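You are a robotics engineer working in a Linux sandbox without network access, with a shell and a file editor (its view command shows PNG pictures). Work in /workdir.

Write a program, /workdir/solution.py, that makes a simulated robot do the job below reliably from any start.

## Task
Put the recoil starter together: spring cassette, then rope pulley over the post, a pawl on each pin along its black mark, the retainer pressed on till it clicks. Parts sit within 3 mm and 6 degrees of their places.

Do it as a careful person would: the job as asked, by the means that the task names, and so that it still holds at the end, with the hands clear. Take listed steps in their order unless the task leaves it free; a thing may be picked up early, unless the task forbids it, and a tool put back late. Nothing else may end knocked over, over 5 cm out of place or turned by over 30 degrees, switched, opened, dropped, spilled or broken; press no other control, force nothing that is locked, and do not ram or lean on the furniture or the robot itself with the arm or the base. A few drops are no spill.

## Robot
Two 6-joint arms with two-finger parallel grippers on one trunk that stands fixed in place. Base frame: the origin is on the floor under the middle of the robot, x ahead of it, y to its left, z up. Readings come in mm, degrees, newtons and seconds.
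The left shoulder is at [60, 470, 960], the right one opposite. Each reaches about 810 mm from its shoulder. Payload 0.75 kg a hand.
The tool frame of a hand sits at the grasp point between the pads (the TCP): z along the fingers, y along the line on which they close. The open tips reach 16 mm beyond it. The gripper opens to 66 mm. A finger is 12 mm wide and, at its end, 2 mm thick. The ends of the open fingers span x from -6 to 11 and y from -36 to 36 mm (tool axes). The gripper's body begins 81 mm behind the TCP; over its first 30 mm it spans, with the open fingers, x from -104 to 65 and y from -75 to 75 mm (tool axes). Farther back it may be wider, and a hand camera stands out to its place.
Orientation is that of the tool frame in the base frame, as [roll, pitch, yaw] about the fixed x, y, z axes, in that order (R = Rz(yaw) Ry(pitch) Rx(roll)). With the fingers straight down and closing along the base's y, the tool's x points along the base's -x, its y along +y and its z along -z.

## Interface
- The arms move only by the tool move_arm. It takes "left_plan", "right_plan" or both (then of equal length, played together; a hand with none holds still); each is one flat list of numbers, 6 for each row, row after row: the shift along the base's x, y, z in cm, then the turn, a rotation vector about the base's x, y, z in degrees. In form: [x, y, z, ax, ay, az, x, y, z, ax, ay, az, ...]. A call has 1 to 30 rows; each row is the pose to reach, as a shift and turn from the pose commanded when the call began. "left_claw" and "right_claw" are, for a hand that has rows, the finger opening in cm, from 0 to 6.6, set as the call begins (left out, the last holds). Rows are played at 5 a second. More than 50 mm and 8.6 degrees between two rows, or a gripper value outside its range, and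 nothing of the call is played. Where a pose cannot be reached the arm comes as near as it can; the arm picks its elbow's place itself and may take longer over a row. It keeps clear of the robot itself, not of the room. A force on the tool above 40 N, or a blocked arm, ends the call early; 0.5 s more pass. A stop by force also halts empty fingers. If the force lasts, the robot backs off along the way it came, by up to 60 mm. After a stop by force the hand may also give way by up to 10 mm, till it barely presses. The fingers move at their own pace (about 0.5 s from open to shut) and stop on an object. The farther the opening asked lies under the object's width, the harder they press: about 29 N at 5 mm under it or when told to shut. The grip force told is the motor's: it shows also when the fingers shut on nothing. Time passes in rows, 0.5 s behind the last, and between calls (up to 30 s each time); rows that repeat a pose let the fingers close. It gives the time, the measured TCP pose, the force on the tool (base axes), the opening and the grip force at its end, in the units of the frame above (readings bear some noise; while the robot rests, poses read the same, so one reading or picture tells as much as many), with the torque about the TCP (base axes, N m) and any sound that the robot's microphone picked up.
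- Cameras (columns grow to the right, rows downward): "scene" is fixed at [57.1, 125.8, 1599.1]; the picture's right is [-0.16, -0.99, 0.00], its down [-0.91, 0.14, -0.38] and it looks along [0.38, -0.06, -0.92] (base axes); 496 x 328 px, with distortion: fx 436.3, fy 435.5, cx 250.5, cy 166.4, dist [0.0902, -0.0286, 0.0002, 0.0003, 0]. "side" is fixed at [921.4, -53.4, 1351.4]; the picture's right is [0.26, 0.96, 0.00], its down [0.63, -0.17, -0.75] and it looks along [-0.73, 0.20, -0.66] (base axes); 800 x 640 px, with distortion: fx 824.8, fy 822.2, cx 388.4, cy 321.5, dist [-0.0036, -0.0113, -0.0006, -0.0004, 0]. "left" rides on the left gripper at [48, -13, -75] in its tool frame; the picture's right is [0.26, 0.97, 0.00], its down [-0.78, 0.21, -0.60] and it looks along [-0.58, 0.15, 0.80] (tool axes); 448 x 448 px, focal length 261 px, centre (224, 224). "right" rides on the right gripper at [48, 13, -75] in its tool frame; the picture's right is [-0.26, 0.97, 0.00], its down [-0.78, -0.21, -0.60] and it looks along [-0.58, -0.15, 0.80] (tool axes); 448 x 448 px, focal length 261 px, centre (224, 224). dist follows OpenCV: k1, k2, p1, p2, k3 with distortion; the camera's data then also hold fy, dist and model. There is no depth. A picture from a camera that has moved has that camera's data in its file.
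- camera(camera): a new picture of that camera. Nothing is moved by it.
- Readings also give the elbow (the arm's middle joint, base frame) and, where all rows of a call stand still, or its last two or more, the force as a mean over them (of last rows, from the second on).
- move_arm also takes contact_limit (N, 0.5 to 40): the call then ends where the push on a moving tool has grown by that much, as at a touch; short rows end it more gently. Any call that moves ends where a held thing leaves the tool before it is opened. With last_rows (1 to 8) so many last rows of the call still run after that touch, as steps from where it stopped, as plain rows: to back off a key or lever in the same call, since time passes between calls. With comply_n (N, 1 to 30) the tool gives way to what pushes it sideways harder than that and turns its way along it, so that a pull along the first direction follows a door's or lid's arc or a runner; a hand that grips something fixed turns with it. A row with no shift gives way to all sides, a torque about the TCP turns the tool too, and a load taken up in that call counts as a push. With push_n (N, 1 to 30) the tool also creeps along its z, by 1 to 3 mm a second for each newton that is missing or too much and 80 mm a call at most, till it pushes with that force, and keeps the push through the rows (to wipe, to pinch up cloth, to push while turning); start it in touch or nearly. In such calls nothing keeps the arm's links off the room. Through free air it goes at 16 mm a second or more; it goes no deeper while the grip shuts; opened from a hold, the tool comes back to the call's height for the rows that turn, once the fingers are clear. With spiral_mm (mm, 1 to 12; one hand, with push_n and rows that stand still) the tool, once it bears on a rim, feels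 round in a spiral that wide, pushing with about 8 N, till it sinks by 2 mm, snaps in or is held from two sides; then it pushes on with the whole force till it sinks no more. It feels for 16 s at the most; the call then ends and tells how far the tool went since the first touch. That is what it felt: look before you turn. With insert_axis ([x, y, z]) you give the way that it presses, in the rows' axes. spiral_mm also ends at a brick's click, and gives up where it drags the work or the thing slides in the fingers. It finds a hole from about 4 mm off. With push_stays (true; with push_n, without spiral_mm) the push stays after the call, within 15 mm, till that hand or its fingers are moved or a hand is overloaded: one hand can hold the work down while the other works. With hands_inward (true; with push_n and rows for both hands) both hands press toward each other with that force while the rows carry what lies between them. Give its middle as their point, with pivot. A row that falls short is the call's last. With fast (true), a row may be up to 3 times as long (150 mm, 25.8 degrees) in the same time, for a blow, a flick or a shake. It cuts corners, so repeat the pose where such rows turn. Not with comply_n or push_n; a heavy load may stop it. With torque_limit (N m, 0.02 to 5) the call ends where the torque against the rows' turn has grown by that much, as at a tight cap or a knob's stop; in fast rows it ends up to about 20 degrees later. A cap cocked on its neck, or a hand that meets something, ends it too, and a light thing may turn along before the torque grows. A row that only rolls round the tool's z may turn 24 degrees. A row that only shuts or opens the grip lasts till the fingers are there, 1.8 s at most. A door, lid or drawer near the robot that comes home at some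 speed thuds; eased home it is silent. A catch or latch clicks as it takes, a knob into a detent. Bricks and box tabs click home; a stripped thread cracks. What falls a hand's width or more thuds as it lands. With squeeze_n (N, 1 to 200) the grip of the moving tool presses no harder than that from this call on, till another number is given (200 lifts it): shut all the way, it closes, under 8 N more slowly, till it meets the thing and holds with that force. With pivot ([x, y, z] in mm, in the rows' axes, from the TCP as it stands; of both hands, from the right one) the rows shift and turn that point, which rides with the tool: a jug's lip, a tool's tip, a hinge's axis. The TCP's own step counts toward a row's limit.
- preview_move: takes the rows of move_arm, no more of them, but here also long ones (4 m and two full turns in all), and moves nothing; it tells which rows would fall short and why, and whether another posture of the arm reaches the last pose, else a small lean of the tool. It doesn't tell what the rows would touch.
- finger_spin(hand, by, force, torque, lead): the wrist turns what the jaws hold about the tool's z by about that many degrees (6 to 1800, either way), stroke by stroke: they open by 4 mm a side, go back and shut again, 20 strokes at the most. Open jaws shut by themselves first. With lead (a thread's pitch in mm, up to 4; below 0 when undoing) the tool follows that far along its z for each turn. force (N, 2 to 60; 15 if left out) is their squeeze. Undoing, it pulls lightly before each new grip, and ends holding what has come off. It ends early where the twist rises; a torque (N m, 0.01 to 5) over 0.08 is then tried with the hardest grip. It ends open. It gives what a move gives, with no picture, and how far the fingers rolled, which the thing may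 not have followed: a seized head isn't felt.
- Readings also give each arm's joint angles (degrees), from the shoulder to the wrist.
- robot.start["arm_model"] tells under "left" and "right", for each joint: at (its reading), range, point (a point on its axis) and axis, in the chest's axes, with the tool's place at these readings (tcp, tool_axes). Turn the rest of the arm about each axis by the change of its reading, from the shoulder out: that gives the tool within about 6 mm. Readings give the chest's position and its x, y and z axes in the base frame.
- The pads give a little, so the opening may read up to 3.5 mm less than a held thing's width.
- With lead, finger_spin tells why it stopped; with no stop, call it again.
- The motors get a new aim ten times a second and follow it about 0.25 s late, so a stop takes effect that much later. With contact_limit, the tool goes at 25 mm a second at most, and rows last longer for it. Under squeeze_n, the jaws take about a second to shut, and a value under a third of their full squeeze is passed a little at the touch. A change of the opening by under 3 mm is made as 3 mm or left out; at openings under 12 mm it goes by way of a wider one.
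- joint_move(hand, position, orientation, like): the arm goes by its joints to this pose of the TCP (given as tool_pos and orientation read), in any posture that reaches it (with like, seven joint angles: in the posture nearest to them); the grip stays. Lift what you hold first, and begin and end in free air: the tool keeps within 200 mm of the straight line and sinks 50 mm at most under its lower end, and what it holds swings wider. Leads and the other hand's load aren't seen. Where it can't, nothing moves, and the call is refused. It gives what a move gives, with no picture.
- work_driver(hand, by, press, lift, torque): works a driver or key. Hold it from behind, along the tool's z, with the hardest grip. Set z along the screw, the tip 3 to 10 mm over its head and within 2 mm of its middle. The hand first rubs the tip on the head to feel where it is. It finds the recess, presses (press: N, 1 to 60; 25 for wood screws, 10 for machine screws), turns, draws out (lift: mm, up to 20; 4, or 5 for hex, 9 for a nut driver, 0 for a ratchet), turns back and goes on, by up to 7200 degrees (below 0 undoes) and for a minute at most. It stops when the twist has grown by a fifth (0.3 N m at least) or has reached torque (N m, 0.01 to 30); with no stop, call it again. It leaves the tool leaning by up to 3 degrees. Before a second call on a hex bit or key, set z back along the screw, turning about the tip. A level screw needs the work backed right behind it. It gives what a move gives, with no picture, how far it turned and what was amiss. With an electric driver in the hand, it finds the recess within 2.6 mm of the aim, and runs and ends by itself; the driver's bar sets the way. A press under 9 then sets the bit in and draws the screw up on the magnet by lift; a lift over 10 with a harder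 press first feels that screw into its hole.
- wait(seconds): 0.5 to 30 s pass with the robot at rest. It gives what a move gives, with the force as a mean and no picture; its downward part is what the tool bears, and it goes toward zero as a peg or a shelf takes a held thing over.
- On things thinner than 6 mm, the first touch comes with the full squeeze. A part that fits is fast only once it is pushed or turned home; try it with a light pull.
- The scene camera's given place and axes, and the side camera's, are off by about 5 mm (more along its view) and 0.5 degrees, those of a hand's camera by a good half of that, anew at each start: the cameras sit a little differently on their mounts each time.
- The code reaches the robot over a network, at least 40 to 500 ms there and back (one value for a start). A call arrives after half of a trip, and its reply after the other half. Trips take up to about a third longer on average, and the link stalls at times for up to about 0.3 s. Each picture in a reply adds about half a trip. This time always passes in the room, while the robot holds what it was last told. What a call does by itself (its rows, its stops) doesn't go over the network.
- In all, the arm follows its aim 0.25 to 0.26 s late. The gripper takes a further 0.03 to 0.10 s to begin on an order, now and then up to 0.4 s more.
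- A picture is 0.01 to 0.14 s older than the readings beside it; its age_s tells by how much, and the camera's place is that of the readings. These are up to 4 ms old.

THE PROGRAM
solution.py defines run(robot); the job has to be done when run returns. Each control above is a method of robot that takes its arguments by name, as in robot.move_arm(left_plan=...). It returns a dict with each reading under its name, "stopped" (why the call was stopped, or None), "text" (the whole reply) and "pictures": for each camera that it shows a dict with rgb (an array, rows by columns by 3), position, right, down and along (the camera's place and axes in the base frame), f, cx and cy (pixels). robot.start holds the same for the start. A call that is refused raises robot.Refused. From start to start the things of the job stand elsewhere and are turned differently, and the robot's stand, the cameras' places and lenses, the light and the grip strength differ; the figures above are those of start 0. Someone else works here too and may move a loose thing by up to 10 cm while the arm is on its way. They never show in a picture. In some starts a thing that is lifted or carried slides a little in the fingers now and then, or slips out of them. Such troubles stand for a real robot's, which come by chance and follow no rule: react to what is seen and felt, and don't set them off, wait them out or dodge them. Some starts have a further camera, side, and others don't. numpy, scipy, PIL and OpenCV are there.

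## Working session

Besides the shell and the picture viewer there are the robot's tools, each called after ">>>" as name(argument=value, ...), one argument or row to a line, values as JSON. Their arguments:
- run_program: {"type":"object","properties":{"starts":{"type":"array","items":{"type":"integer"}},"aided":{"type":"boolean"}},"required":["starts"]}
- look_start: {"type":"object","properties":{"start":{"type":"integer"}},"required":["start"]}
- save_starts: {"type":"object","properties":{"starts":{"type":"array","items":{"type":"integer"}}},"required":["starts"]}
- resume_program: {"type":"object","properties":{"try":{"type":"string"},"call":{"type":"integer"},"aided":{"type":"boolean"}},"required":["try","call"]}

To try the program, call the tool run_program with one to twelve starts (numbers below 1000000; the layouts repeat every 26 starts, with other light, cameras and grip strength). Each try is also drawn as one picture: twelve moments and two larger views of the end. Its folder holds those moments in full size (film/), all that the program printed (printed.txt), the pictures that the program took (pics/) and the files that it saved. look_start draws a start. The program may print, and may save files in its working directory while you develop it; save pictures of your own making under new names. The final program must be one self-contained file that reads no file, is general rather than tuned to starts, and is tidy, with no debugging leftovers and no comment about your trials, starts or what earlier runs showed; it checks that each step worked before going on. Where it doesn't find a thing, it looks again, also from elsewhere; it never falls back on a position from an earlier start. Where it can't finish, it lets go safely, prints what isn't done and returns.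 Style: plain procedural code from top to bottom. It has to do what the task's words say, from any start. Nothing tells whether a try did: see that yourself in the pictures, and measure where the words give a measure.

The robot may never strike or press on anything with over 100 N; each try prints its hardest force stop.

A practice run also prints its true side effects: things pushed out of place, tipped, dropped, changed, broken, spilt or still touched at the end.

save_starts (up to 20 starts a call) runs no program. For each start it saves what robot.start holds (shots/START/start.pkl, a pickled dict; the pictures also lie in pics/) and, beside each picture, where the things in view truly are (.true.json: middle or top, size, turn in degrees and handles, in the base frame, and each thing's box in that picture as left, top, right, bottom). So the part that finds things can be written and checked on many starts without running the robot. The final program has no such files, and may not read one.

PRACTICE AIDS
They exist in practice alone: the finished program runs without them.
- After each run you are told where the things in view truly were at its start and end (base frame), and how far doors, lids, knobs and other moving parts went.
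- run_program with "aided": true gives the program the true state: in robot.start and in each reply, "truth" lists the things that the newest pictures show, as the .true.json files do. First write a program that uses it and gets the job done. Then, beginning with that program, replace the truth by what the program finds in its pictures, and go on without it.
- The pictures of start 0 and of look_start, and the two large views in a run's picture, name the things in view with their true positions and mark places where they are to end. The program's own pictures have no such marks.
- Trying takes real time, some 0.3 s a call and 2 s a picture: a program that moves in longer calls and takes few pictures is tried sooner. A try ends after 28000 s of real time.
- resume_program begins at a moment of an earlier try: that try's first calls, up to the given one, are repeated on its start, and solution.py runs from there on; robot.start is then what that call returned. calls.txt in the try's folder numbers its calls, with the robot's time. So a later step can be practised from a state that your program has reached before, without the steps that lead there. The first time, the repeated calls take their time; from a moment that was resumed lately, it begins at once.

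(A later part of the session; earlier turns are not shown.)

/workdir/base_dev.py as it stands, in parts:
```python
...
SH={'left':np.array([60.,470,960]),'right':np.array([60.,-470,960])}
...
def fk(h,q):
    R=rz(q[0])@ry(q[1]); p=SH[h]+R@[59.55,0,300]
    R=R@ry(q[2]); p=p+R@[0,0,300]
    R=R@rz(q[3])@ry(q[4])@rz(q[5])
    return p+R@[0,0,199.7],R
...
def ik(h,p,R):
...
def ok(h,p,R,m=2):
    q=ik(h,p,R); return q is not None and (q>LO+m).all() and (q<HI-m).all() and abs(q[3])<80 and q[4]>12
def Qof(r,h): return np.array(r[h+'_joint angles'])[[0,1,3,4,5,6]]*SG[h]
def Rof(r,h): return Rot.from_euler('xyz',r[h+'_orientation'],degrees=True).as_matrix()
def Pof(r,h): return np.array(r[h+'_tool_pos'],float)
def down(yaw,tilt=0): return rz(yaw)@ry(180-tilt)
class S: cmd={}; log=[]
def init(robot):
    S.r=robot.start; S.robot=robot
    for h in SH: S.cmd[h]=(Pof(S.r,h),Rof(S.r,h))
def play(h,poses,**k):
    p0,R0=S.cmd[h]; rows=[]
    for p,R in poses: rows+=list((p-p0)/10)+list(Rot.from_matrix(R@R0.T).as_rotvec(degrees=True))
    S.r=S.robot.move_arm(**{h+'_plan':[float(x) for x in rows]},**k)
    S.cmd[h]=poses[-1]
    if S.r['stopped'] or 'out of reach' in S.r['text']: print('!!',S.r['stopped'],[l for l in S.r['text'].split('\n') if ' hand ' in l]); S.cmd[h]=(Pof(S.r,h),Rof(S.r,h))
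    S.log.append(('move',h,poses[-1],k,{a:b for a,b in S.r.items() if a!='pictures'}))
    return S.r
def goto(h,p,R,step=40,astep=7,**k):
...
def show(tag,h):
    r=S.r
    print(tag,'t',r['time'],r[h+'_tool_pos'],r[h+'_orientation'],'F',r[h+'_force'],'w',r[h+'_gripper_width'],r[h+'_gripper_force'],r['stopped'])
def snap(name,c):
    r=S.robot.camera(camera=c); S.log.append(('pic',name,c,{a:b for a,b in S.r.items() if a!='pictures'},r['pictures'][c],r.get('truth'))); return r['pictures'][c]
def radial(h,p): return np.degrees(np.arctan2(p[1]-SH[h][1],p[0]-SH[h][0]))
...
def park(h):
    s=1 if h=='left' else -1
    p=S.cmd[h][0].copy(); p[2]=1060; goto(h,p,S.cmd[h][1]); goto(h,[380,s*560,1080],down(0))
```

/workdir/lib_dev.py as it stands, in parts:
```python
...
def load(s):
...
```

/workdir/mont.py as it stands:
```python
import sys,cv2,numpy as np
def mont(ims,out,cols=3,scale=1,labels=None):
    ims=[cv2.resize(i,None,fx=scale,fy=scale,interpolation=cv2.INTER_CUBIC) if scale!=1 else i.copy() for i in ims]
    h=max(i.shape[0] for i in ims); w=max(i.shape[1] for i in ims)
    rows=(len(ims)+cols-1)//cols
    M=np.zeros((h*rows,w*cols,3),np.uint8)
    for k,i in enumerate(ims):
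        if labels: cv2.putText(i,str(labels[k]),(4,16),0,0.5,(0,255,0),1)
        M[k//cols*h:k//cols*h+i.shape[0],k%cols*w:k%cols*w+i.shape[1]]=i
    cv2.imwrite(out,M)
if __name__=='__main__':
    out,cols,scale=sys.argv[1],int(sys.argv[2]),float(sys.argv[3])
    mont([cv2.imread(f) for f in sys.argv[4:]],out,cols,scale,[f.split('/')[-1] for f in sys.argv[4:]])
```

```bash
cd /workdir; cat > viewlog.py <<'E'
import sys,pickle,cv2
from mont import mont
L=pickle.load(open(sys.argv[1],'rb'))
P=[e for e in L if e[0]=='pic']
sel=[int(a) for a in sys.argv[4:]] or range(len(P))
mont([P[i][4]['rgb'][:,:,::-1] for i in sel],'pics/m.png',int(sys.argv[2]),float(sys.argv[3]),[f'{i} {P[i][1]}' for i in sel])
E
python3 viewlog.py runs/004_start10/log.pkl 4 1 0 1 2 4 6 8 9 10 12 13 15 16
python3 - <<'E'
import pickle,numpy as np
from base_dev import *
np.set_printoptions(precision=2,suppress=True,linewidth=200)
L=pickle.load(open('runs/004_start10/log.pkl','rb'))
for e in L[:32]:
    if e[0]=='move':
        h=e[1]; q=ik(h,*e[2]); r=e[4]
        print(h,r['time'],'dq',ik(h,Pof(r,h),Rof(r,h))-q,'dp',Pof(r,h)-e[2][0], 'chk',np.abs(Qof(r,h)-ik(h,Pof(r,h),Rof(r,h))).max().round(2))
E
```

```text
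left 1.6 dq [ 0.18  0.36 -0.1  -0.02 -0.04 -0.02] dp [ 1.6  0.6 -2.4] chk 0.11
left 5.8 dq [-0.14  1.05 -1.33 -0.64  0.97 -0.38] dp [ 3.8 -2.1  0.8] chk 0.08
right 6.6 dq [-0.02 -0.01  0.05 -0.   -0.04 -0.02] dp [ 0.1 -0.1 -0.2] chk 0.11
right 10.4 dq [-0.56 -1.05  1.98  0.83 -0.74  0.4 ] dp [-0.27 -4.    1.  ] chk 0.09
right 11.4 dq [-0.53 -1.01  1.11  0.93 -0.32  0.4 ] dp [ 0.53 -1.5   4.31] chk 0.14
right 12.6 dq [-0.59  0.65  1.64  0.88 -0.51  0.31] dp [ -1.97  -6.8  -11.2 ] chk 0.16
right 17.2 dq [-0.06  0.39  0.95 -0.57 -0.42  0.13] dp [-0.19 -5.55 -7.4 ] chk 0.09
right 18.4 dq [ 0.21  0.61  0.48 -0.89 -0.04  0.36] dp [-0.98 -4.17 -7.2 ] chk 0.15
right 19.4 dq [ 0.25 -1.3   0.96 -0.93 -0.11  0.37] dp [-0.38 -2.07  6.7 ] chk 0.16
right 20.6 dq [ 0.2   0.46  1.62 -0.95 -0.43  0.29] dp [ -3.08  -9.07 -11.  ] chk 0.05
right 24.0 dq [-0.27  0.36  0.24  1.27  0.48 -0.71] dp [-3.46 -2.68 -3.6 ] chk 0.09
right 25.0 dq [-0.4  -1.19  0.47  1.45  0.5  -1.06] dp [-1.56 -0.88  7.  ] chk 0.19
right 26.1 dq [-0.44  0.35  0.93  1.28  0.4  -1.  ] dp [-4.56 -6.98 -6.4 ] chk 0.06
right 29.3 dq [-0.11  0.02 -0.41  1.11  2.43 -0.5 ] dp [-5.58 -3.15  1.8 ] chk 0.11
right 30.3 dq [-0.13 -0.4  -0.79  1.11  2.64 -0.79] dp [-3.38 -0.85  6.6 ] chk 0.11
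right 31.5 dq [-0.23  1.42 -0.15  1.1   2.08 -0.73] dp [ -7.08  -6.65 -10.2 ] chk 0.1
right 36.1 dq [-0.29 -0.7   1.14  1.08  0.23 -0.59] dp [-4.42 -2.    2.2 ] chk 0.11
right 38.1 dq [-0.15 -1.17  2.26  0.81 -0.59 -0.48] dp [-4.55 -1.76  1.4 ] chk 0.08
right 39.1 dq [-0.09 -1.51  1.86  0.84 -0.65 -0.32] dp [-2.65  0.54  5.51] chk 0.06
right 40.3 dq [-0.16  0.52  2.24  0.85 -0.87 -0.17] dp [ -7.05  -3.66 -12.8 ] chk 0.06
right 44.9 dq [-0.06  0.61  0.73 -0.43 -0.36 -0.21] dp [-1.9  -4.39 -8.4 ] chk 0.09
right 46.3 dq [ 0.22  0.59  0.59 -0.95 -0.1   0.69] dp [-2.47 -3.97 -7.6 ] chk 0.08
right 47.3 dq [ 0.3  -1.31  0.93 -1.07 -0.04  0.78] dp [-0.97 -1.77  7.  ] chk 0.04
right 48.5 dq [ 0.29  0.23  1.88 -1.08 -0.63  0.93] dp [ -6.27  -7.47 -10.4 ] chk 0.17
right 52.1 dq [-0.31  0.42 -0.03  1.18  0.78 -0.91] dp [-3.39 -1.32 -2.8 ] chk 0.16
right 53.1 dq [-0.34 -1.17  0.44  1.5   0.4  -1.47] dp [-1.69  0.38  6.7 ] chk 0.18
```

View /workdir/pics/m.png

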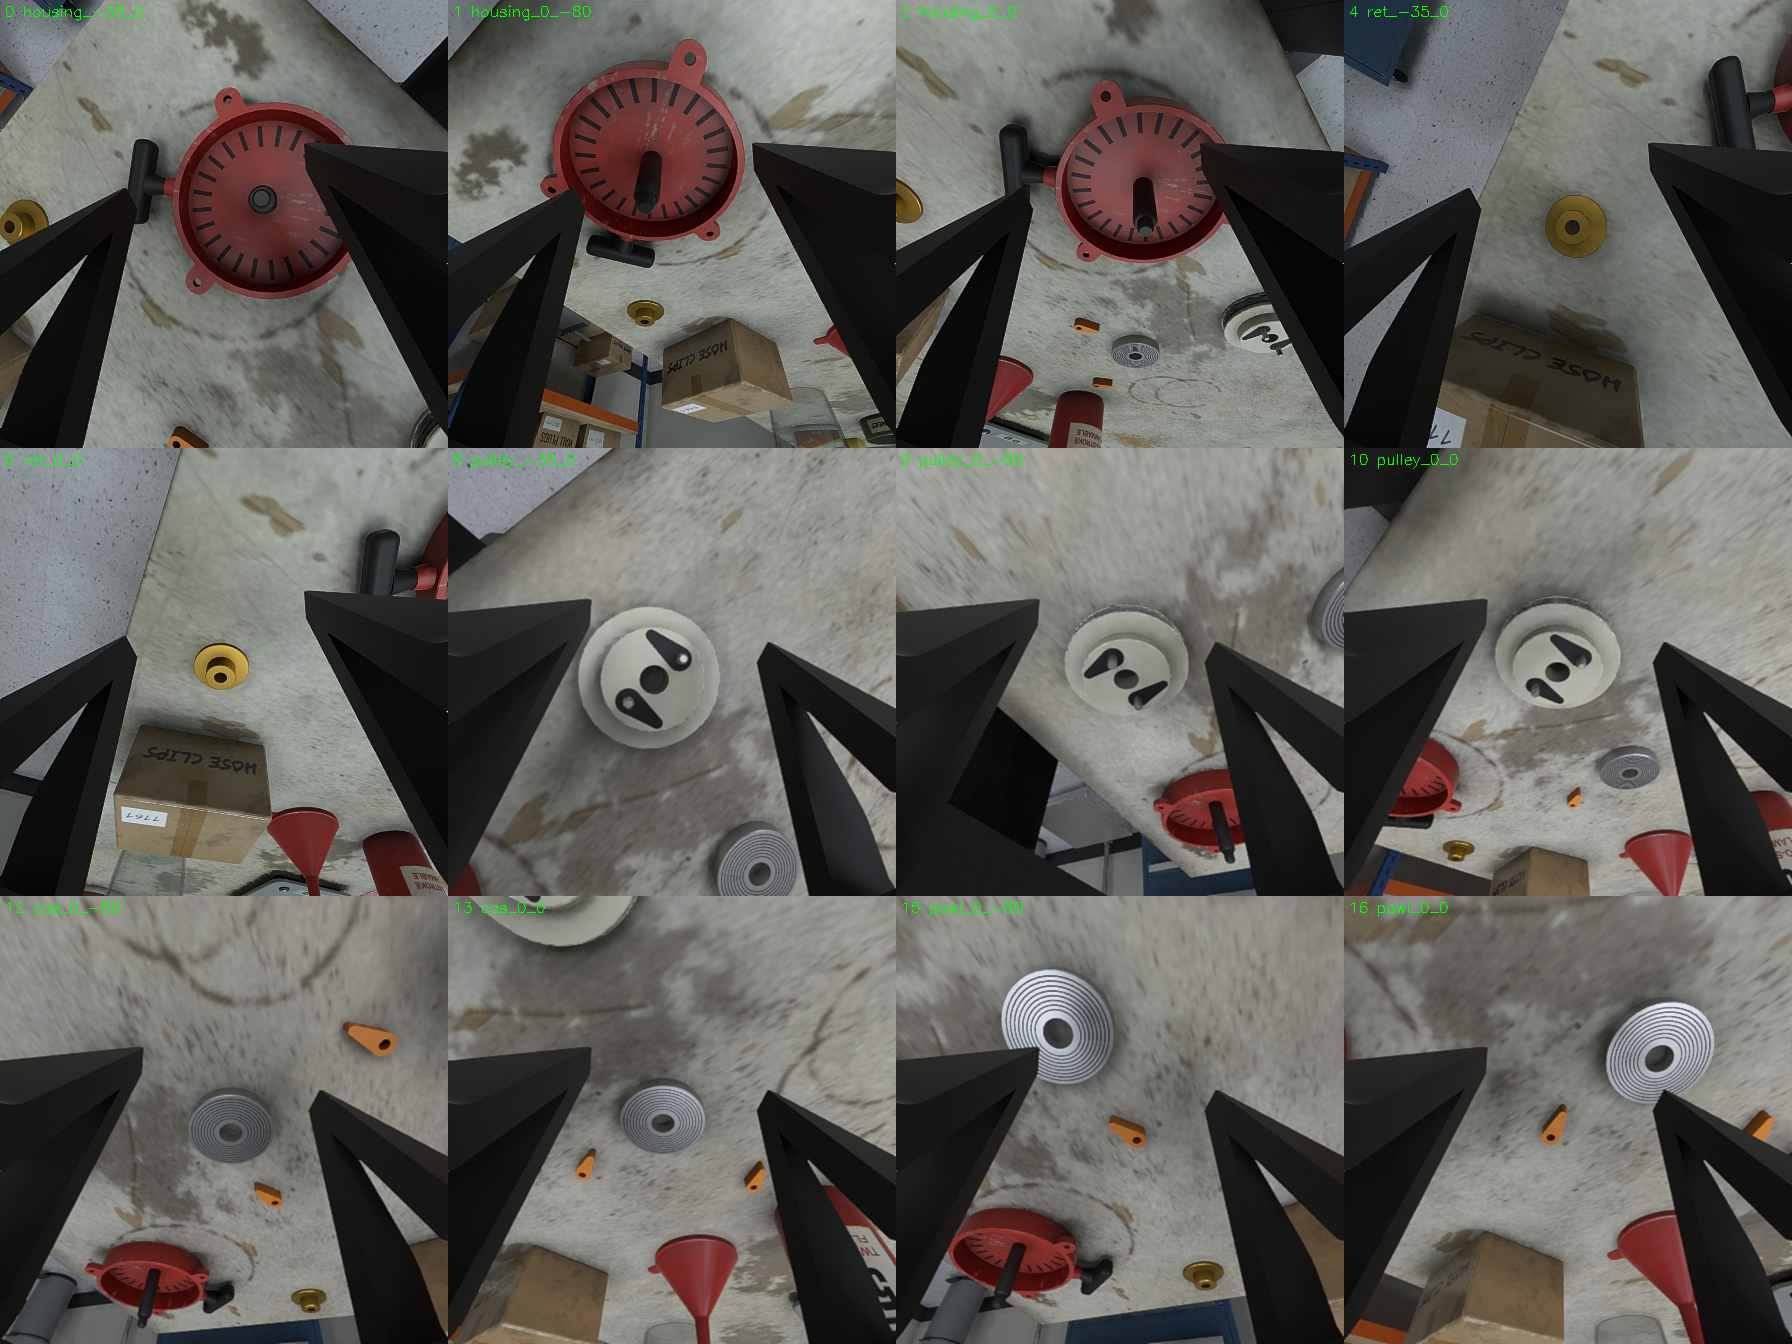

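```bash
cd /workdir; cat base_dev.py > solution.py; cat >> solution.py <<'E'
def run(robot):
    init(robot)
    def at(h,nm,p,R):
        if not ok(h,p,R): print('no',nm,ik(h,p,R)); return
        pc=S.cmd[h][0].copy(); pc[2]=max(pc[2],820); goto(h,pc,S.cmd[h][1])
        pu=np.array(p,float); pu[2]=max(p[2],820); goto(h,pu,R); goto(h,p,R)
        goto(h,S.cmd[h][0]+np.array(p)-Pof(S.r,h),R); snap(nm,h); show(nm,h)
    def rad(h,t,d,z,side=0):
        a=np.radians(radial(h,t)); return np.array([t[0]+d*np.cos(a)-side*np.sin(a),t[1]+d*np.sin(a)+side*np.cos(a),z])
    park('left')
    h='right'; t=[310,-70]; y=radial(h,t)
    at(h,'post_a',rad(h,t,0,760),down(y,0))
    at(h,'post_b',rad(h,t,-10,765),down(y,25))
    at(h,'post_c',rad(h,t,10,765),down(y,-25))
    t=[441,-186]; y=radial(h,t)
    at(h,'ret_a',rad(h,t,0,732),down(y,0))
    at(h,'ret_b',rad(h,t,-5,735),down(y,25))
    at(h,'ret_c',rad(h,t,15,738),down(y,-25))
    park('right')
    h='left'
    goto('left',[330,130,950],down(-45))
    t=[299,122]; y=radial(h,t)
    at(h,'pul_a',rad(h,t,0,755),down(y,0))
    at(h,'pul_b',rad(h,t,-20,755),down(y,25))
    at(h,'pul_c',rad(h,t,10,757),down(y,-25))
    at(h,'pul_d',rad(h,t,0,755),down(y+70,0))
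    at(h,'pul_e',rad(h,t,-60,745),down(y,28))
    t=[437,88]; y=radial(h,t)
    at(h,'cas_a',rad(h,t,0,738),down(y,0))
    at(h,'cas_b',rad(h,t,-10,738),down(y,25))
    t=[443,17]; y=radial(h,t)
    at(h,'pawl_a',rad(h,t,-5,732),down(y,5))
    at(h,'pawl_b',rad(h,t,-5,732),down(y,28))
    at(h,'pawl_c',rad(h,t,-25,732),down(y-60,0))
    # step response
    p=np.array([380,130,800.]); R=down(radial(h,p),0); pc=S.cmd[h][0].copy(); pc[2]=820; goto(h,pc,S.cmd[h][1]); goto(h,p,R)
    q=ik(h,p,R)
    for j in range(6):
        for s in [1]*8+[-1]*14+[1]*6:
            q[j]+=0.25*s; play(h,[fk(h,q)])
    for i in range(4): S.r=robot.wait(seconds=2); show('wait',h)
    pickle.dump(S.log,open('log.pkl','wb'))
E
```

```text
(no output)
```

>>> run_program(
  starts=[10],
)

```text
start 10: the program crashed; ended at 31 s after 22 calls; force stops 0; side effects: clip lot is still touched; picture: runs/005_start10/film.png
truly, at the start (base frame, mm): starter housing middle [298.0, -79.0, 729.0], turned -142.0 degrees; spring cassette middle [437.0, 88.0, 707.0], turned 24.0 degrees; rope pulley middle [299.0, 122.0, 718.0], turned -94.0 degrees; starter pawl middle [525.0, 122.0, 706.0], turned 49.0 degrees; starter pawl middle [443.0, 17.0, 706.0], turned 31.0 degrees; retainer middle [441.0, -186.0, 709.0], turned 103.0 degrees; fuel bottle cap middle [600.0, 150.0, 886.0], turned -90.0 degrees; fuel bottle middle [600.0, 150.0, 797.0], turned -90.0 degrees; funnel middle [620.0, 10.0, 752.0], turned -90.0 degrees; hose clips carton middle [565.0, -155.0, 737.0], turned -76.0 degrees; index card middle [800.0, 350.0, 703.0], turned -84.0 degrees
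truly, at the end (base frame, mm): starter housing middle [298.0, -79.0, 729.0], turned -142.0 degrees; spring cassette middle [437.0, 88.0, 707.0], turned 24.0 degrees; rope pulley middle [299.0, 122.0, 718.0], turned -94.0 degrees; starter pawl middle [525.0, 122.0, 706.0], turned 49.0 degrees; starter pawl middle [443.0, 17.0, 706.0], turned 31.0 degrees; retainer middle [441.0, -186.0, 709.0], turned 103.0 degrees; hose clips carton middle [567.0, -154.0, 737.0], turned -76.0 degrees; funnel middle [620.0, 10.0, 752.0], turned -90.0 degrees; fuel bottle middle [600.0, 150.0, 797.0], turned -90.0 degrees; measuring jug middle [830.0, -120.0, 774.0], turned 10.0 degrees; fuel bottle cap middle [600.0, 150.0, 886.0], turned -90.0 degrees; spark plugs carton middle [565.0, 725.0, 729.0], turned -99.0 degrees
post_a t 12.0 [309.0, -72.4, 756.7] [179.1, -0.2, -122.4] F [-1.8, -3.1, 2.4] w 66.1 0.1 None
no post_b [ 5.79946168e+01  3.01401983e+01  1.14134929e+02 -5.51096156e-15
  1.07248731e+01  9.53898826e-15]
post_c t 17.9 [313.1, -64.7, 762.0] [178.8, -25.3, -121.8] F [-7.2, -11.1, 3.6] w 66.1 0.0 None
ret_a t 24.5 [436.4, -187.8, 728.0] [178.9, -0.5, -143.0] F [-5.8, -3.2, 3.6] w 66.1 0.0 None
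no ret_b [ 3.67010974e+01  3.58012762e+01  1.11511818e+02  5.33269109e-15
  7.68690618e+00 -2.46139730e-15]
ret_c t 30.8 [452.5, -178.1, 738.0] [178.9, -25.5, -143.6] F [-13.2, -10.0, 6.7] w 66.1 0.1 None
Traceback (most recent call last):
  File "solution.py", line 84, in run
    park('right')
    ~~~~^^^^^^^^^
  File "solution.py", line 65, in park
    p=S.cmd[h][0].copy(); p[2]=1060; goto(h,p,S.cmd[h][1]); goto(h,[380,s*560,1080],down(0))
                                     ~~~~^^^^^^^^^^^^^^^^^
  File "solution.py", line 44, in goto
    n=int(max(1,np.ceil(np.linalg.norm(p-p0)/step),np.ceil(np.abs(q1-q0).sum()/astep/1.3)))
                                                                  ~~^~~
TypeError: unsupported operand type(s) for -: 'NoneType' and 'float'
```

```bash
cd /workdir; python3 - <<'E'
s=open('solution.py').read()
s=s.replace("p=S.cmd[h][0].copy(); p[2]=1060; goto(h,p,S.cmd[h][1]); goto(h,[380,s*560,1080],down(0))","p=S.cmd[h][0].copy(); p[2]=max(p[2],830); goto(h,p,S.cmd[h][1]); d=p-SH[h]; d[2]=0; p=SH[h]+d*min(1,450/np.linalg.norm(d)); p[2]=1000; goto(h,p,down(radial(h,p))); goto(h,[380,s*560,1080],down(0))")
s=s.replace("and q[4]>12","and q[4]>3")
s=s.replace("    at(h,'ret_c',rad(h,t,15,738),down(y,-25))\n","")
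open('solution.py','w').write(s)
open('base_dev.py','w').write(s[:s.index('def run(robot)')])
E
```

```text
(no output)
```

>>> run_program(
  starts=[10],
  aided=true,
)

```text
start 10: the program ran to its end; ended at 252 s after 246 calls; force stops 0; side effects: none; picture: runs/006_start10/film.png
truly, at the start (base frame, mm): starter housing middle [298.0, -79.0, 729.0], turned -142.0 degrees; spring cassette middle [437.0, 88.0, 707.0], turned 24.0 degrees; rope pulley middle [299.0, 122.0, 718.0], turned -94.0 degrees; starter pawl middle [525.0, 122.0, 706.0], turned 49.0 degrees; starter pawl middle [443.0, 17.0, 706.0], turned 31.0 degrees; retainer middle [441.0, -186.0, 709.0], turned 103.0 degrees; fuel bottle cap middle [600.0, 150.0, 886.0], turned -90.0 degrees; fuel bottle middle [600.0, 150.0, 797.0], turned -90.0 degrees; funnel middle [620.0, 10.0, 752.0], turned -90.0 degrees; hose clips carton middle [565.0, -155.0, 737.0], turned -76.0 degrees; index card middle [800.0, 350.0, 703.0], turned -84.0 degrees
truly, at the end (base frame, mm): starter housing middle [292.0, -155.0, 729.0], turned -144.0 degrees; spring cassette middle [437.0, 88.0, 707.0], turned 24.0 degrees; rope pulley middle [299.0, 122.0, 718.0], turned -94.0 degrees; starter pawl middle [525.0, 122.0, 706.0], turned 49.0 degrees; starter pawl middle [443.0, 17.0, 706.0], turned 31.0 degrees; retainer middle [441.0, -186.0, 709.0], turned 103.0 degrees; fuel bottle middle [600.0, 150.0, 797.0], turned -90.0 degrees; fuel bottle cap middle [600.0, 150.0, 886.0], turned -90.0 degrees; funnel middle [620.0, 10.0, 752.0], turned -90.0 degrees; hose clips carton middle [565.0, -155.0, 737.0], turned -76.0 degrees
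truly, parts that move: parts scale tare button slides from 0 (shut) to 2 (open) mm: -0 at the start, -0 to -0 on the way, -0 at the end
post_a t 11.9 [308.1, -74.3, 756.3] [179.0, -0.5, -122.4] F [-2.9, -5.9, 2.5] w 66.1 0.0 None
post_b t 17.4 [301.5, -82.0, 762.0] [178.8, 24.8, -121.9] F [-2.9, -3.7, 3.8] w 66.1 0.0 None
post_c t 24.9 [314.1, -65.3, 762.1] [178.8, -25.4, -122.1] F [-5.7, -10.1, 3.0] w 66.1 0.0 None
ret_a t 31.3 [437.6, -187.9, 728.6] [178.8, -0.4, -143.2] F [-7.1, -3.9, 2.9] w 66.1 0.2 None
ret_b t 37.1 [434.7, -190.5, 732.8] [178.9, 24.5, -143.0] F [-5.7, -1.2, 4.8] w 66.1 0.0 None
pul_a t 53.3 [300.1, 123.0, 754.4] [-179.4, 0.4, 125.0] F [-0.3, -0.4, 4.1] w 66.1 0.1 None
no pul_b [-5.55194364e+01  2.57197752e+01  1.27765375e+02 -2.40550700e-14
  1.51484984e+00 -6.32124597e-15]
pul_c t 58.9 [303.6, 116.6, 755.3] [-179.1, -24.7, 124.6] F [-2.1, 4.0, 2.3] w 66.1 0.0 None
pul_d t 66.0 [300.8, 123.2, 754.2] [-179.8, 0.8, -165.6] F [1.1, -0.2, 2.8] w 66.1 0.0 None
no pul_e [ -55.5194364    24.66301901  138.05714272 -180.           10.72016173
 -180.        ]
cas_a t 73.4 [434.2, 90.7, 734.6] [-179.4, -0.3, 134.5] F [-7.5, 6.1, 3.5] w 66.1 0.0 None
cas_b t 79.4 [427.5, 96.9, 736.1] [-179.2, 24.7, 134.6] F [-6.5, 4.5, 4.0] w 66.1 0.0 None
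pawl_a t 86.3 [440.1, 24.2, 729.6] [-179.3, 4.9, 130.4] F [-4.5, 5.0, 3.4] w 66.1 0.0 None
pawl_b t 92.2 [438.4, 21.1, 731.4] [-179.0, 27.6, 130.6] F [-7.7, 5.3, 4.0] w 66.1 0.1 None
pawl_c t 99.7 [424.1, 38.2, 728.7] [-178.0, 0.6, 70.3] F [-6.0, 7.6, 3.2] w 66.1 0.1 None
wait t 243.8 [379.1, 133.2, 800.4] [-179.5, -0.3, 133.9] F [0.3, 1.7, 0.2] w 66.1 0.0 None
wait t 246.4 [379.1, 133.2, 800.4] [-179.5, -0.3, 133.9] F [0.0, -0.5, -0.2] w 66.1 0.1 None
wait t 249.0 [379.0, 133.1, 800.4] [-179.5, -0.3, 133.9] F [0.6, 0.3, -0.2] w 66.1 0.1 None
wait t 251.6 [379.0, 133.1, 800.5] [-179.5, -0.3, 133.9] F [0.4, 1.0, -0.1] w 66.1 0.0 None
```

```bash
cd /workdir; python3 - <<'E'
import pickle,numpy as np,cv2
from base_dev import *
from mont import mont
np.set_printoptions(precision=2,suppress=True,linewidth=200)
L=pickle.load(open('runs/006_start10/log.pkl','rb'))
P=[e for e in L if e[0]=='pic']
mont([P[i][4]['rgb'][90:340,100:350,::-1] for i in [0,1,2,3,4,5,6,8,9,10,11,12]],'pics/m.png',4,1.9,[P[i][1] for i in [0,1,2,3,4,5,6,8,9,10,11,12]])
for e in P[:5]: print(e[1],[t['centre'] for t in e[5] if t['name']=='starter housing'])
M=[e for e in L if e[0]=='move'][-168:]
q0=ik('left',*M[0][2])
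for j in range(6):
    c=np.array([ik('left',*e[2])-q0 for e in M[j*28:j*28+28]]); m=np.array([ik('left',Pof(e[4],'left'),Rof(e[4],'left'))-q0 for e in M[j*28:j*28+28]])
    print(j,'cmd',c[:,j]); print('  got',m[:,j])
E
```

```text
post_a [[292.0, -155.0, 729.0]]
post_b [[292.0, -155.0, 729.0]]
post_c [[292.0, -155.0, 729.0]]
ret_a [[292.0, -155.0, 729.0]]
ret_b [[292.0, -155.0, 729.0]]
0 cmd [ 0.    0.25  0.5   0.75  1.    1.25  1.5   1.75  1.5   1.25  1.    0.75  0.5   0.25  0.   -0.25 -0.5  -0.75 -1.   -1.25 -1.5  -1.75 -1.5  -1.25 -1.   -0.75 -0.5  -0.25]
  got [ 0.07  0.36  0.55  0.65  1.21  1.27  1.53  1.85  1.85  1.85  1.71  1.4   1.23  1.12  0.71  0.67  0.46  0.06 -0.16 -0.37 -0.75 -0.84 -0.86 -0.87 -0.86 -0.65 -0.53 -0.09]
1 cmd [ 0.25  0.5   0.75  1.    1.25  1.5   1.75  2.    1.75  1.5   1.25  1.    0.75  0.5   0.25  0.   -0.25 -0.5  -0.75 -1.   -1.25 -1.5  -1.25 -1.   -0.75 -0.5  -0.25  0.  ]
  got [ 0.23  0.21  0.24  0.24  0.49  0.56  0.84  0.94  0.94  1.01  1.01  0.98  1.02  1.    0.95  0.57  0.57  0.21 -0.26 -0.37 -0.37 -1.01 -1.06 -1.04 -1.02 -1.01 -1.02 -0.88]
2 cmd [ 0.25  0.5   0.75  1.    1.25  1.5   1.75  2.    1.75  1.5   1.25  1.    0.75  0.5   0.25  0.   -0.25 -0.5  -0.75 -1.   -1.25 -1.5  -1.25 -1.   -0.75 -0.5  -0.25  0.  ]
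  got [ 0.68  1.11  1.12  1.17  1.71  1.92  2.17  2.24  2.3   2.3   2.34  1.85  1.78  1.52  1.27  1.14  0.67  0.44  0.39 -0.22 -0.44 -0.59 -0.55 -0.34 -0.24 -0.12  0.28  0.32]
3 cmd [ 0.25  0.5   0.75  1.    1.25  1.5   1.75  2.    1.75  1.5   1.25  1.    0.75  0.5   0.25  0.   -0.25 -0.5  -0.75 -1.   -1.25 -1.5  -1.25 -1.   -0.75 -0.5  -0.25  0.  ]
  got [-0.85 -0.49 -0.49  0.    0.12  0.6   0.73  1.22  1.1   0.98  0.37  0.37 -0.12 -0.12 -0.49 -0.49 -0.49 -1.47 -1.47 -1.47 -1.59 -2.45 -2.56 -2.31 -1.95 -1.71 -1.59 -1.22]
4 cmd [ 0.25  0.5   0.75  1.    1.25  1.5   1.75  2.    1.75  1.5   1.25  1.    0.75  0.5   0.25  0.   -0.25 -0.5  -0.75 -1.   -1.25 -1.5  -1.25 -1.   -0.75 -0.5  -0.25  0.  ]
  got [ 0.09  0.2   0.58  0.58  1.04  1.03  1.45  1.44  1.66  1.66  1.21  1.23  0.81  0.82  0.44  0.18  0.03 -0.25 -0.61 -0.61 -1.01 -1.52 -1.41 -0.85 -0.87 -0.63 -0.8  -0.36]
5 cmd [ 0.25  0.5   0.75  1.    1.25  1.5   1.75  2.    1.75  1.5   1.25  1.    0.75  0.5   0.25  0.   -0.25 -0.5  -0.75 -1.   -1.25 -1.5  -1.25 -1.   -0.75 -0.5  -0.25  0.  ]
  got [ 1.05  1.51  1.45  1.41  1.4   2.15  2.46  2.47  2.46  2.46  2.22  2.21  2.13  1.89  1.89  1.36  1.36  0.52  0.52  0.39  0.39 -0.45 -0.45 -0.26  0.1   0.09  0.1   0.24]
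```

View /workdir/pics/m.png

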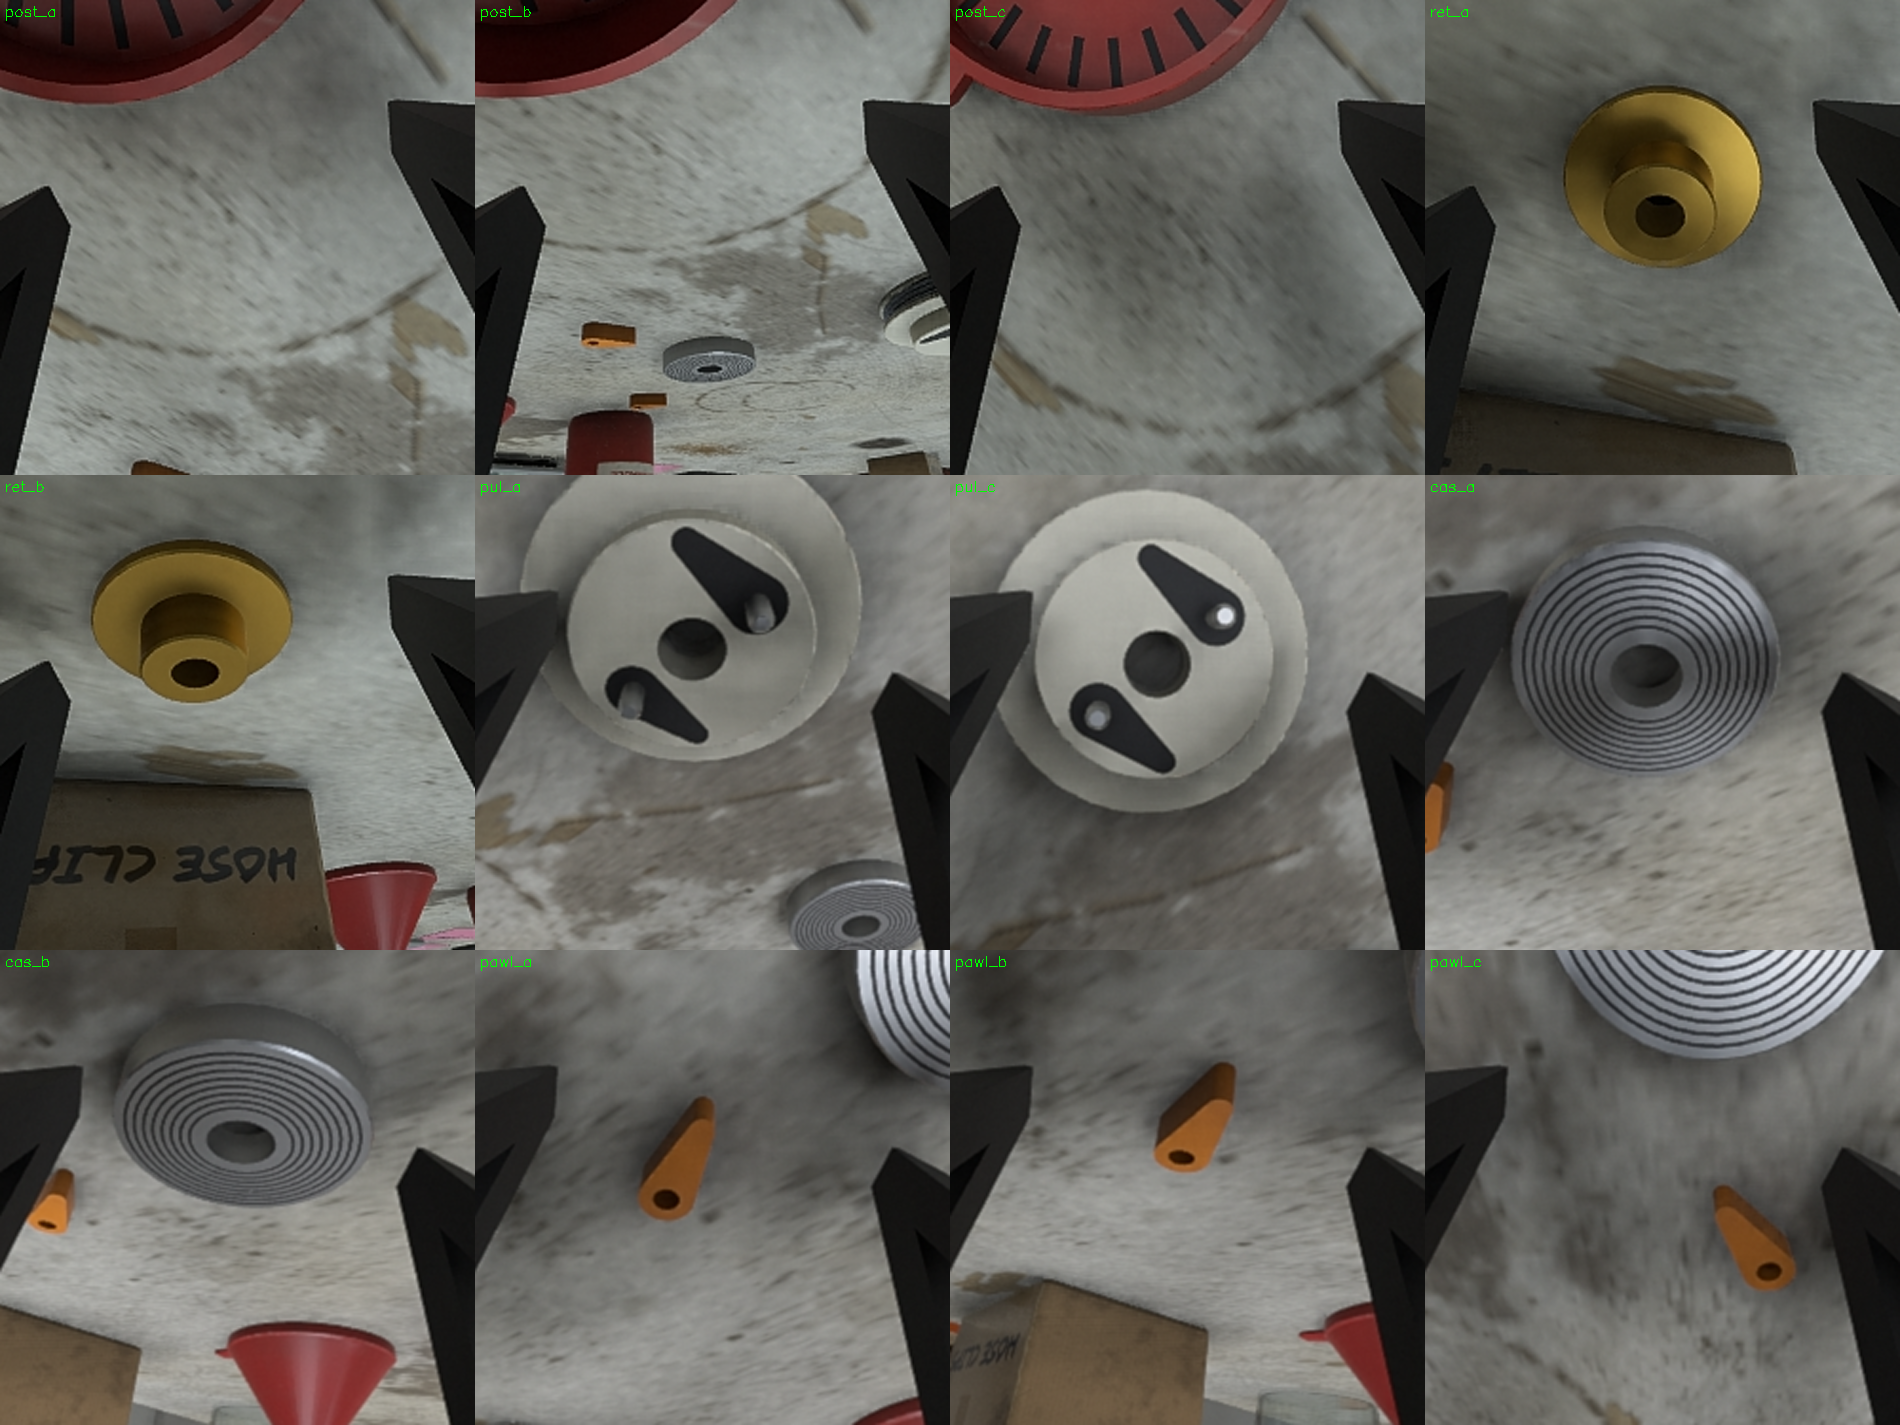

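```bash
cd /workdir; cat base_dev.py > solution.py; cat >> solution.py <<'E'
def run(robot):
    init(robot)
    def at(h,nm,p,R):
        if not ok(h,p,R): print('no',nm,ik(h,p,R)); return
        pc=S.cmd[h][0].copy(); pc[2]=max(pc[2],820); goto(h,pc,S.cmd[h][1])
        pu=np.array(p,float); pu[2]=max(p[2],820); goto(h,pu,R); goto(h,p,R)
        goto(h,S.cmd[h][0]+np.array(p)-Pof(S.r,h),R); snap(nm,h)
    def rad(h,t,d,z,side=0):
        a=np.radians(radial(h,t)); return np.array([t[0]+d*np.cos(a)-side*np.sin(a),t[1]+d*np.sin(a)+side*np.cos(a),z])
    def post():
        r=robot.camera(camera='scene'); t=[t for t in r['truth'] if t['name']=='starter housing'][0]
        a=np.radians(t['yaw']+90); return np.array(t['centre'][:2])-7.5*np.array([np.cos(a),np.sin(a)])
    for h,o in (('left','right'),('right','left')):
        park(o)
        p=rad(h,[331,30],-80,900); goto(h,p,down(radial(h,p)))
        t=post(); y=radial(h,t)
        at(h,'far',rad(h,t,-60,850),down(y,0))
        t=post(); y=radial(h,t)
        at(h,'post_a',rad(h,t,0,762),down(y,0))
        at(h,'post_b',rad(h,t,-10,765),down(y,25))
        at(h,'post_c',rad(h,t,-10,775),down(y,-15))
        at(h,'post_d',rad(h,t,-10,790),down(y+60,0))
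        at(h,'post_e',rad(h,t,-10,790),down(y-60,0))
        at(h,'post_f',rad(h,t,-10,790),down(y+130,0))
        at(h,'post_g',rad(h,t,-10,790),down(y-130,0))
        at(h,'far2',rad(h,t,-130,790),down(y,0))
        at(h,'far3',rad(h,t,-30,880),down(y,0))
    h='right'; rng=np.random.default_rng(0)
    p=rad(h,t,-10,790); R=down(y,0); pc=S.cmd[h][0].copy(); goto(h,p,R)
    q=ik(h,p,R)
    for back in (2.0,1.0):
      for i in range(10):
        qq=q+rng.uniform(-.3,.3,6)
        play(h,[fk(h,qq-back*np.array([1.5,1.5,1.5,2,2,2])*k) for k in (0.5,1,1,.5,0)]); snap('rep',h)
    q=qq
    for i in range(12):
        q[0]+=0.3*(1 if i<4 or i>9 else -1); play(h,[fk(h,q)]); snap('waist',h)
    pickle.dump(S.log,open('log.pkl','wb'))
E
```

```text
(no output)
```

>>> run_program(
  starts=[11],
  aided=true,
)

```text
start 11: the program ran to its end; ended at 227 s after 178 calls; force stops 0; side effects: none; picture: runs/007_start11/film.png
truly, at the start (base frame, mm): starter housing middle [331.0, 30.0, 729.0], turned 48.0 degrees; spring cassette middle [342.0, 250.0, 707.0], turned -158.0 degrees; rope pulley middle [395.0, 157.0, 718.0], turned 46.0 degrees; starter pawl middle [454.0, -43.0, 706.0], turned 164.0 degrees; starter pawl middle [411.0, -99.0, 706.0], turned -21.0 degrees; retainer middle [507.0, 65.0, 709.0], turned 29.0 degrees; fuel bottle cap middle [389.0, 389.0, 886.0], turned -45.0 degrees; fuel bottle middle [389.0, 389.0, 797.0], turned -45.0 degrees; funnel middle [502.0, 304.0, 752.0], turned -45.0 degrees; hose clips carton middle [580.0, 148.0, 737.0], turned -31.0 degrees
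truly, at the end (base frame, mm): starter housing middle [271.0, 70.0, 729.0], turned 44.0 degrees; spring cassette middle [342.0, 250.0, 707.0], turned -158.0 degrees; rope pulley middle [395.0, 157.0, 718.0], turned 46.0 degrees; starter pawl middle [454.0, -43.0, 706.0], turned 164.0 degrees; starter pawl middle [411.0, -99.0, 706.0], turned -21.0 degrees; retainer middle [507.0, 65.0, 709.0], turned 29.0 degrees; fuel bottle cap middle [389.0, 389.0, 886.0], turned -45.0 degrees; hose clips carton middle [580.0, 148.0, 737.0], turned -31.0 degrees; fuel bottle middle [389.0, 389.0, 797.0], turned -45.0 degrees; funnel middle [502.0, 304.0, 752.0], turned -45.0 degrees; index card middle [389.0, 672.0, 703.0], turned -39.0 degrees; parts scale tare button middle [558.0, 494.0, 721.0], slid to -0.0 (shut 0.0, open 2.0); parts scale middle [580.0, 594.0, 711.0], turned -45.0 degrees
truly, parts that move: parts scale tare button slides from 0 (shut) to 2 (open) mm: -0 at the start, -0 to -0 on the way, -0 at the end
no post_c None
!! None ["right hand out of reach, approached as far as the arm can: row 1 (row 1: the arm would meet the robot's body; short by 16.0 mm and 0.0 degrees)"]
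!! None ["right hand out of reach, approached as far as the arm can: row 1 (row 1: the arm would meet the robot's body; short by 27.0 mm and 1.0 degrees)"]
```

```bash
cd /workdir; python3 - <<'E'
import pickle,numpy as np,cv2
from base_dev import *
from mont import mont
np.set_printoptions(precision=2,suppress=True,linewidth=200)
L=pickle.load(open('runs/007_start11/log.pkl','rb'))
P=[e for e in L if e[0]=='pic']
print([(i,e[1],e[2],[t['centre'][:2] for t in e[5] if t['name']=='starter housing']) for i,e in enumerate(P[:20])])
mont([P[i][4]['rgb'][20:340,64:384,::-1] for i in [1,2,3,11,12,13]],'pics/m.png',3,1.9,[P[i][1] for i in [1,2,3,11,12,13]])
M=[e for e in L if e[0]=='move'][-32:]
for e in M[:20]:
    h=e[1]; r=e[4]; print(ik(h,Pof(r,h),Rof(r,h))-ik(h,*e[2]),Pof(r,h)-e[2][0],r['time'])
E
```

```text
[(0, 'far', 'left', [[331.0, 30.0]]), (1, 'post_a', 'left', [[271.0, 70.0]]), (2, 'post_b', 'left', [[271.0, 70.0]]), (3, 'post_c', 'left', [[271.0, 70.0]]), (4, 'post_d', 'left', [[271.0, 70.0]]), (5, 'post_e', 'left', [[271.0, 70.0]]), (6, 'post_f', 'left', [[271.0, 70.0]]), (7, 'post_g', 'left', [[271.0, 70.0]]), (8, 'far2', 'left', [[271.0, 70.0]]), (9, 'far3', 'left', [[271.0, 70.0]]), (10, 'far', 'right', [[271.0, 70.0]]), (11, 'post_a', 'right', [[271.0, 70.0]]), (12, 'post_b', 'right', [[271.0, 70.0]]), (13, 'post_d', 'right', [[271.0, 70.0]]), (14, 'post_e', 'right', [[271.0, 70.0]]), (15, 'post_f', 'right', [[271.0, 70.0]]), (16, 'post_g', 'right', [[271.0, 70.0]]), (17, 'far2', 'right', [[271.0, 70.0]]), (18, 'far3', 'right', [[271.0, 70.0]]), (19, 'rep', 'right', [[271.0, 70.0]])]
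[ 0.03 -0.07  1.01 -0.13 -0.92 -1.02] [-0.53 -1.64 -4.35] 168.8
[-0.01  0.33 -0.03 -0.07  0.15 -0.82] [-0.22 -1.38 -3.11] 171.0
[ 0.1   0.25 -0.2  -0.02  0.37 -0.66] [-1.26 -0.6  -1.48] 173.2
[-0.01 -0.36  1.59  0.12 -1.1  -1.  ] [-1.51 -2.83 -4.37] 175.3
[ 0.08 -0.08  0.76  0.02 -0.32 -0.76] [-1.7  -2.07 -3.01] 177.5
[-0.18  0.47  0.01  0.07 -0.1  -1.34] [ 1.02 -1.58 -4.65] 179.7
[-0.02  0.55  0.02 -0.04 -0.3  -0.9 ] [ 0.02 -0.78 -5.5 ] 181.8
[ 0.04  0.14  0.93 -0.13 -0.64 -0.93] [-1.07 -2.74 -5.99] 184.0
[-0.02 -0.18  1.06  0.03 -0.48 -0.98] [-1.17 -3.01 -3.48] 186.2
[ 0.14  0.3  -0.06 -0.07  0.16 -0.64] [-1.52 -0.63 -2.73] 188.3
[-0.04  0.33  0.32  0.05  0.11 -0.76] [-0.86 -2.82 -4.82] 190.5
[-0.05  0.33  0.03 -0.19  0.18 -0.58] [ 0.41 -2.06 -3.38] 192.7
[-0.1   0.51 -0.45 -0.17  0.39 -0.88] [ 1.17 -1.16 -2.81] 194.8
[-0.08  0.74 -0.09 -0.22  0.3  -0.74] [ 0.39 -3.2  -6.87] 197.0
[-0.08  0.66 -0.14 -0.06  0.04 -0.85] [ 0.36 -1.73 -5.88] 199.1
[-0.12  0.44  0.46 -0.01 -0.58 -0.82] [ 0.5  -2.01 -6.68] 201.3
[-0.07  0.46 -0.15 -0.21  0.29 -0.63] [ 0.66 -2.04 -3.74] 203.5
[ 0.02  0.95 -0.42 -0.13  0.49 -0.45] [-0.65 -2.4  -7.29] 205.6
[-0.04  0.88 -0.1  -0.27 -0.03 -0.78] [ 0.41 -2.42 -8.19] 207.8
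[-0.06  0.58 -0.14 -0.18  0.08 -0.83] [ 0.62 -1.68 -5.05] 210.0
```

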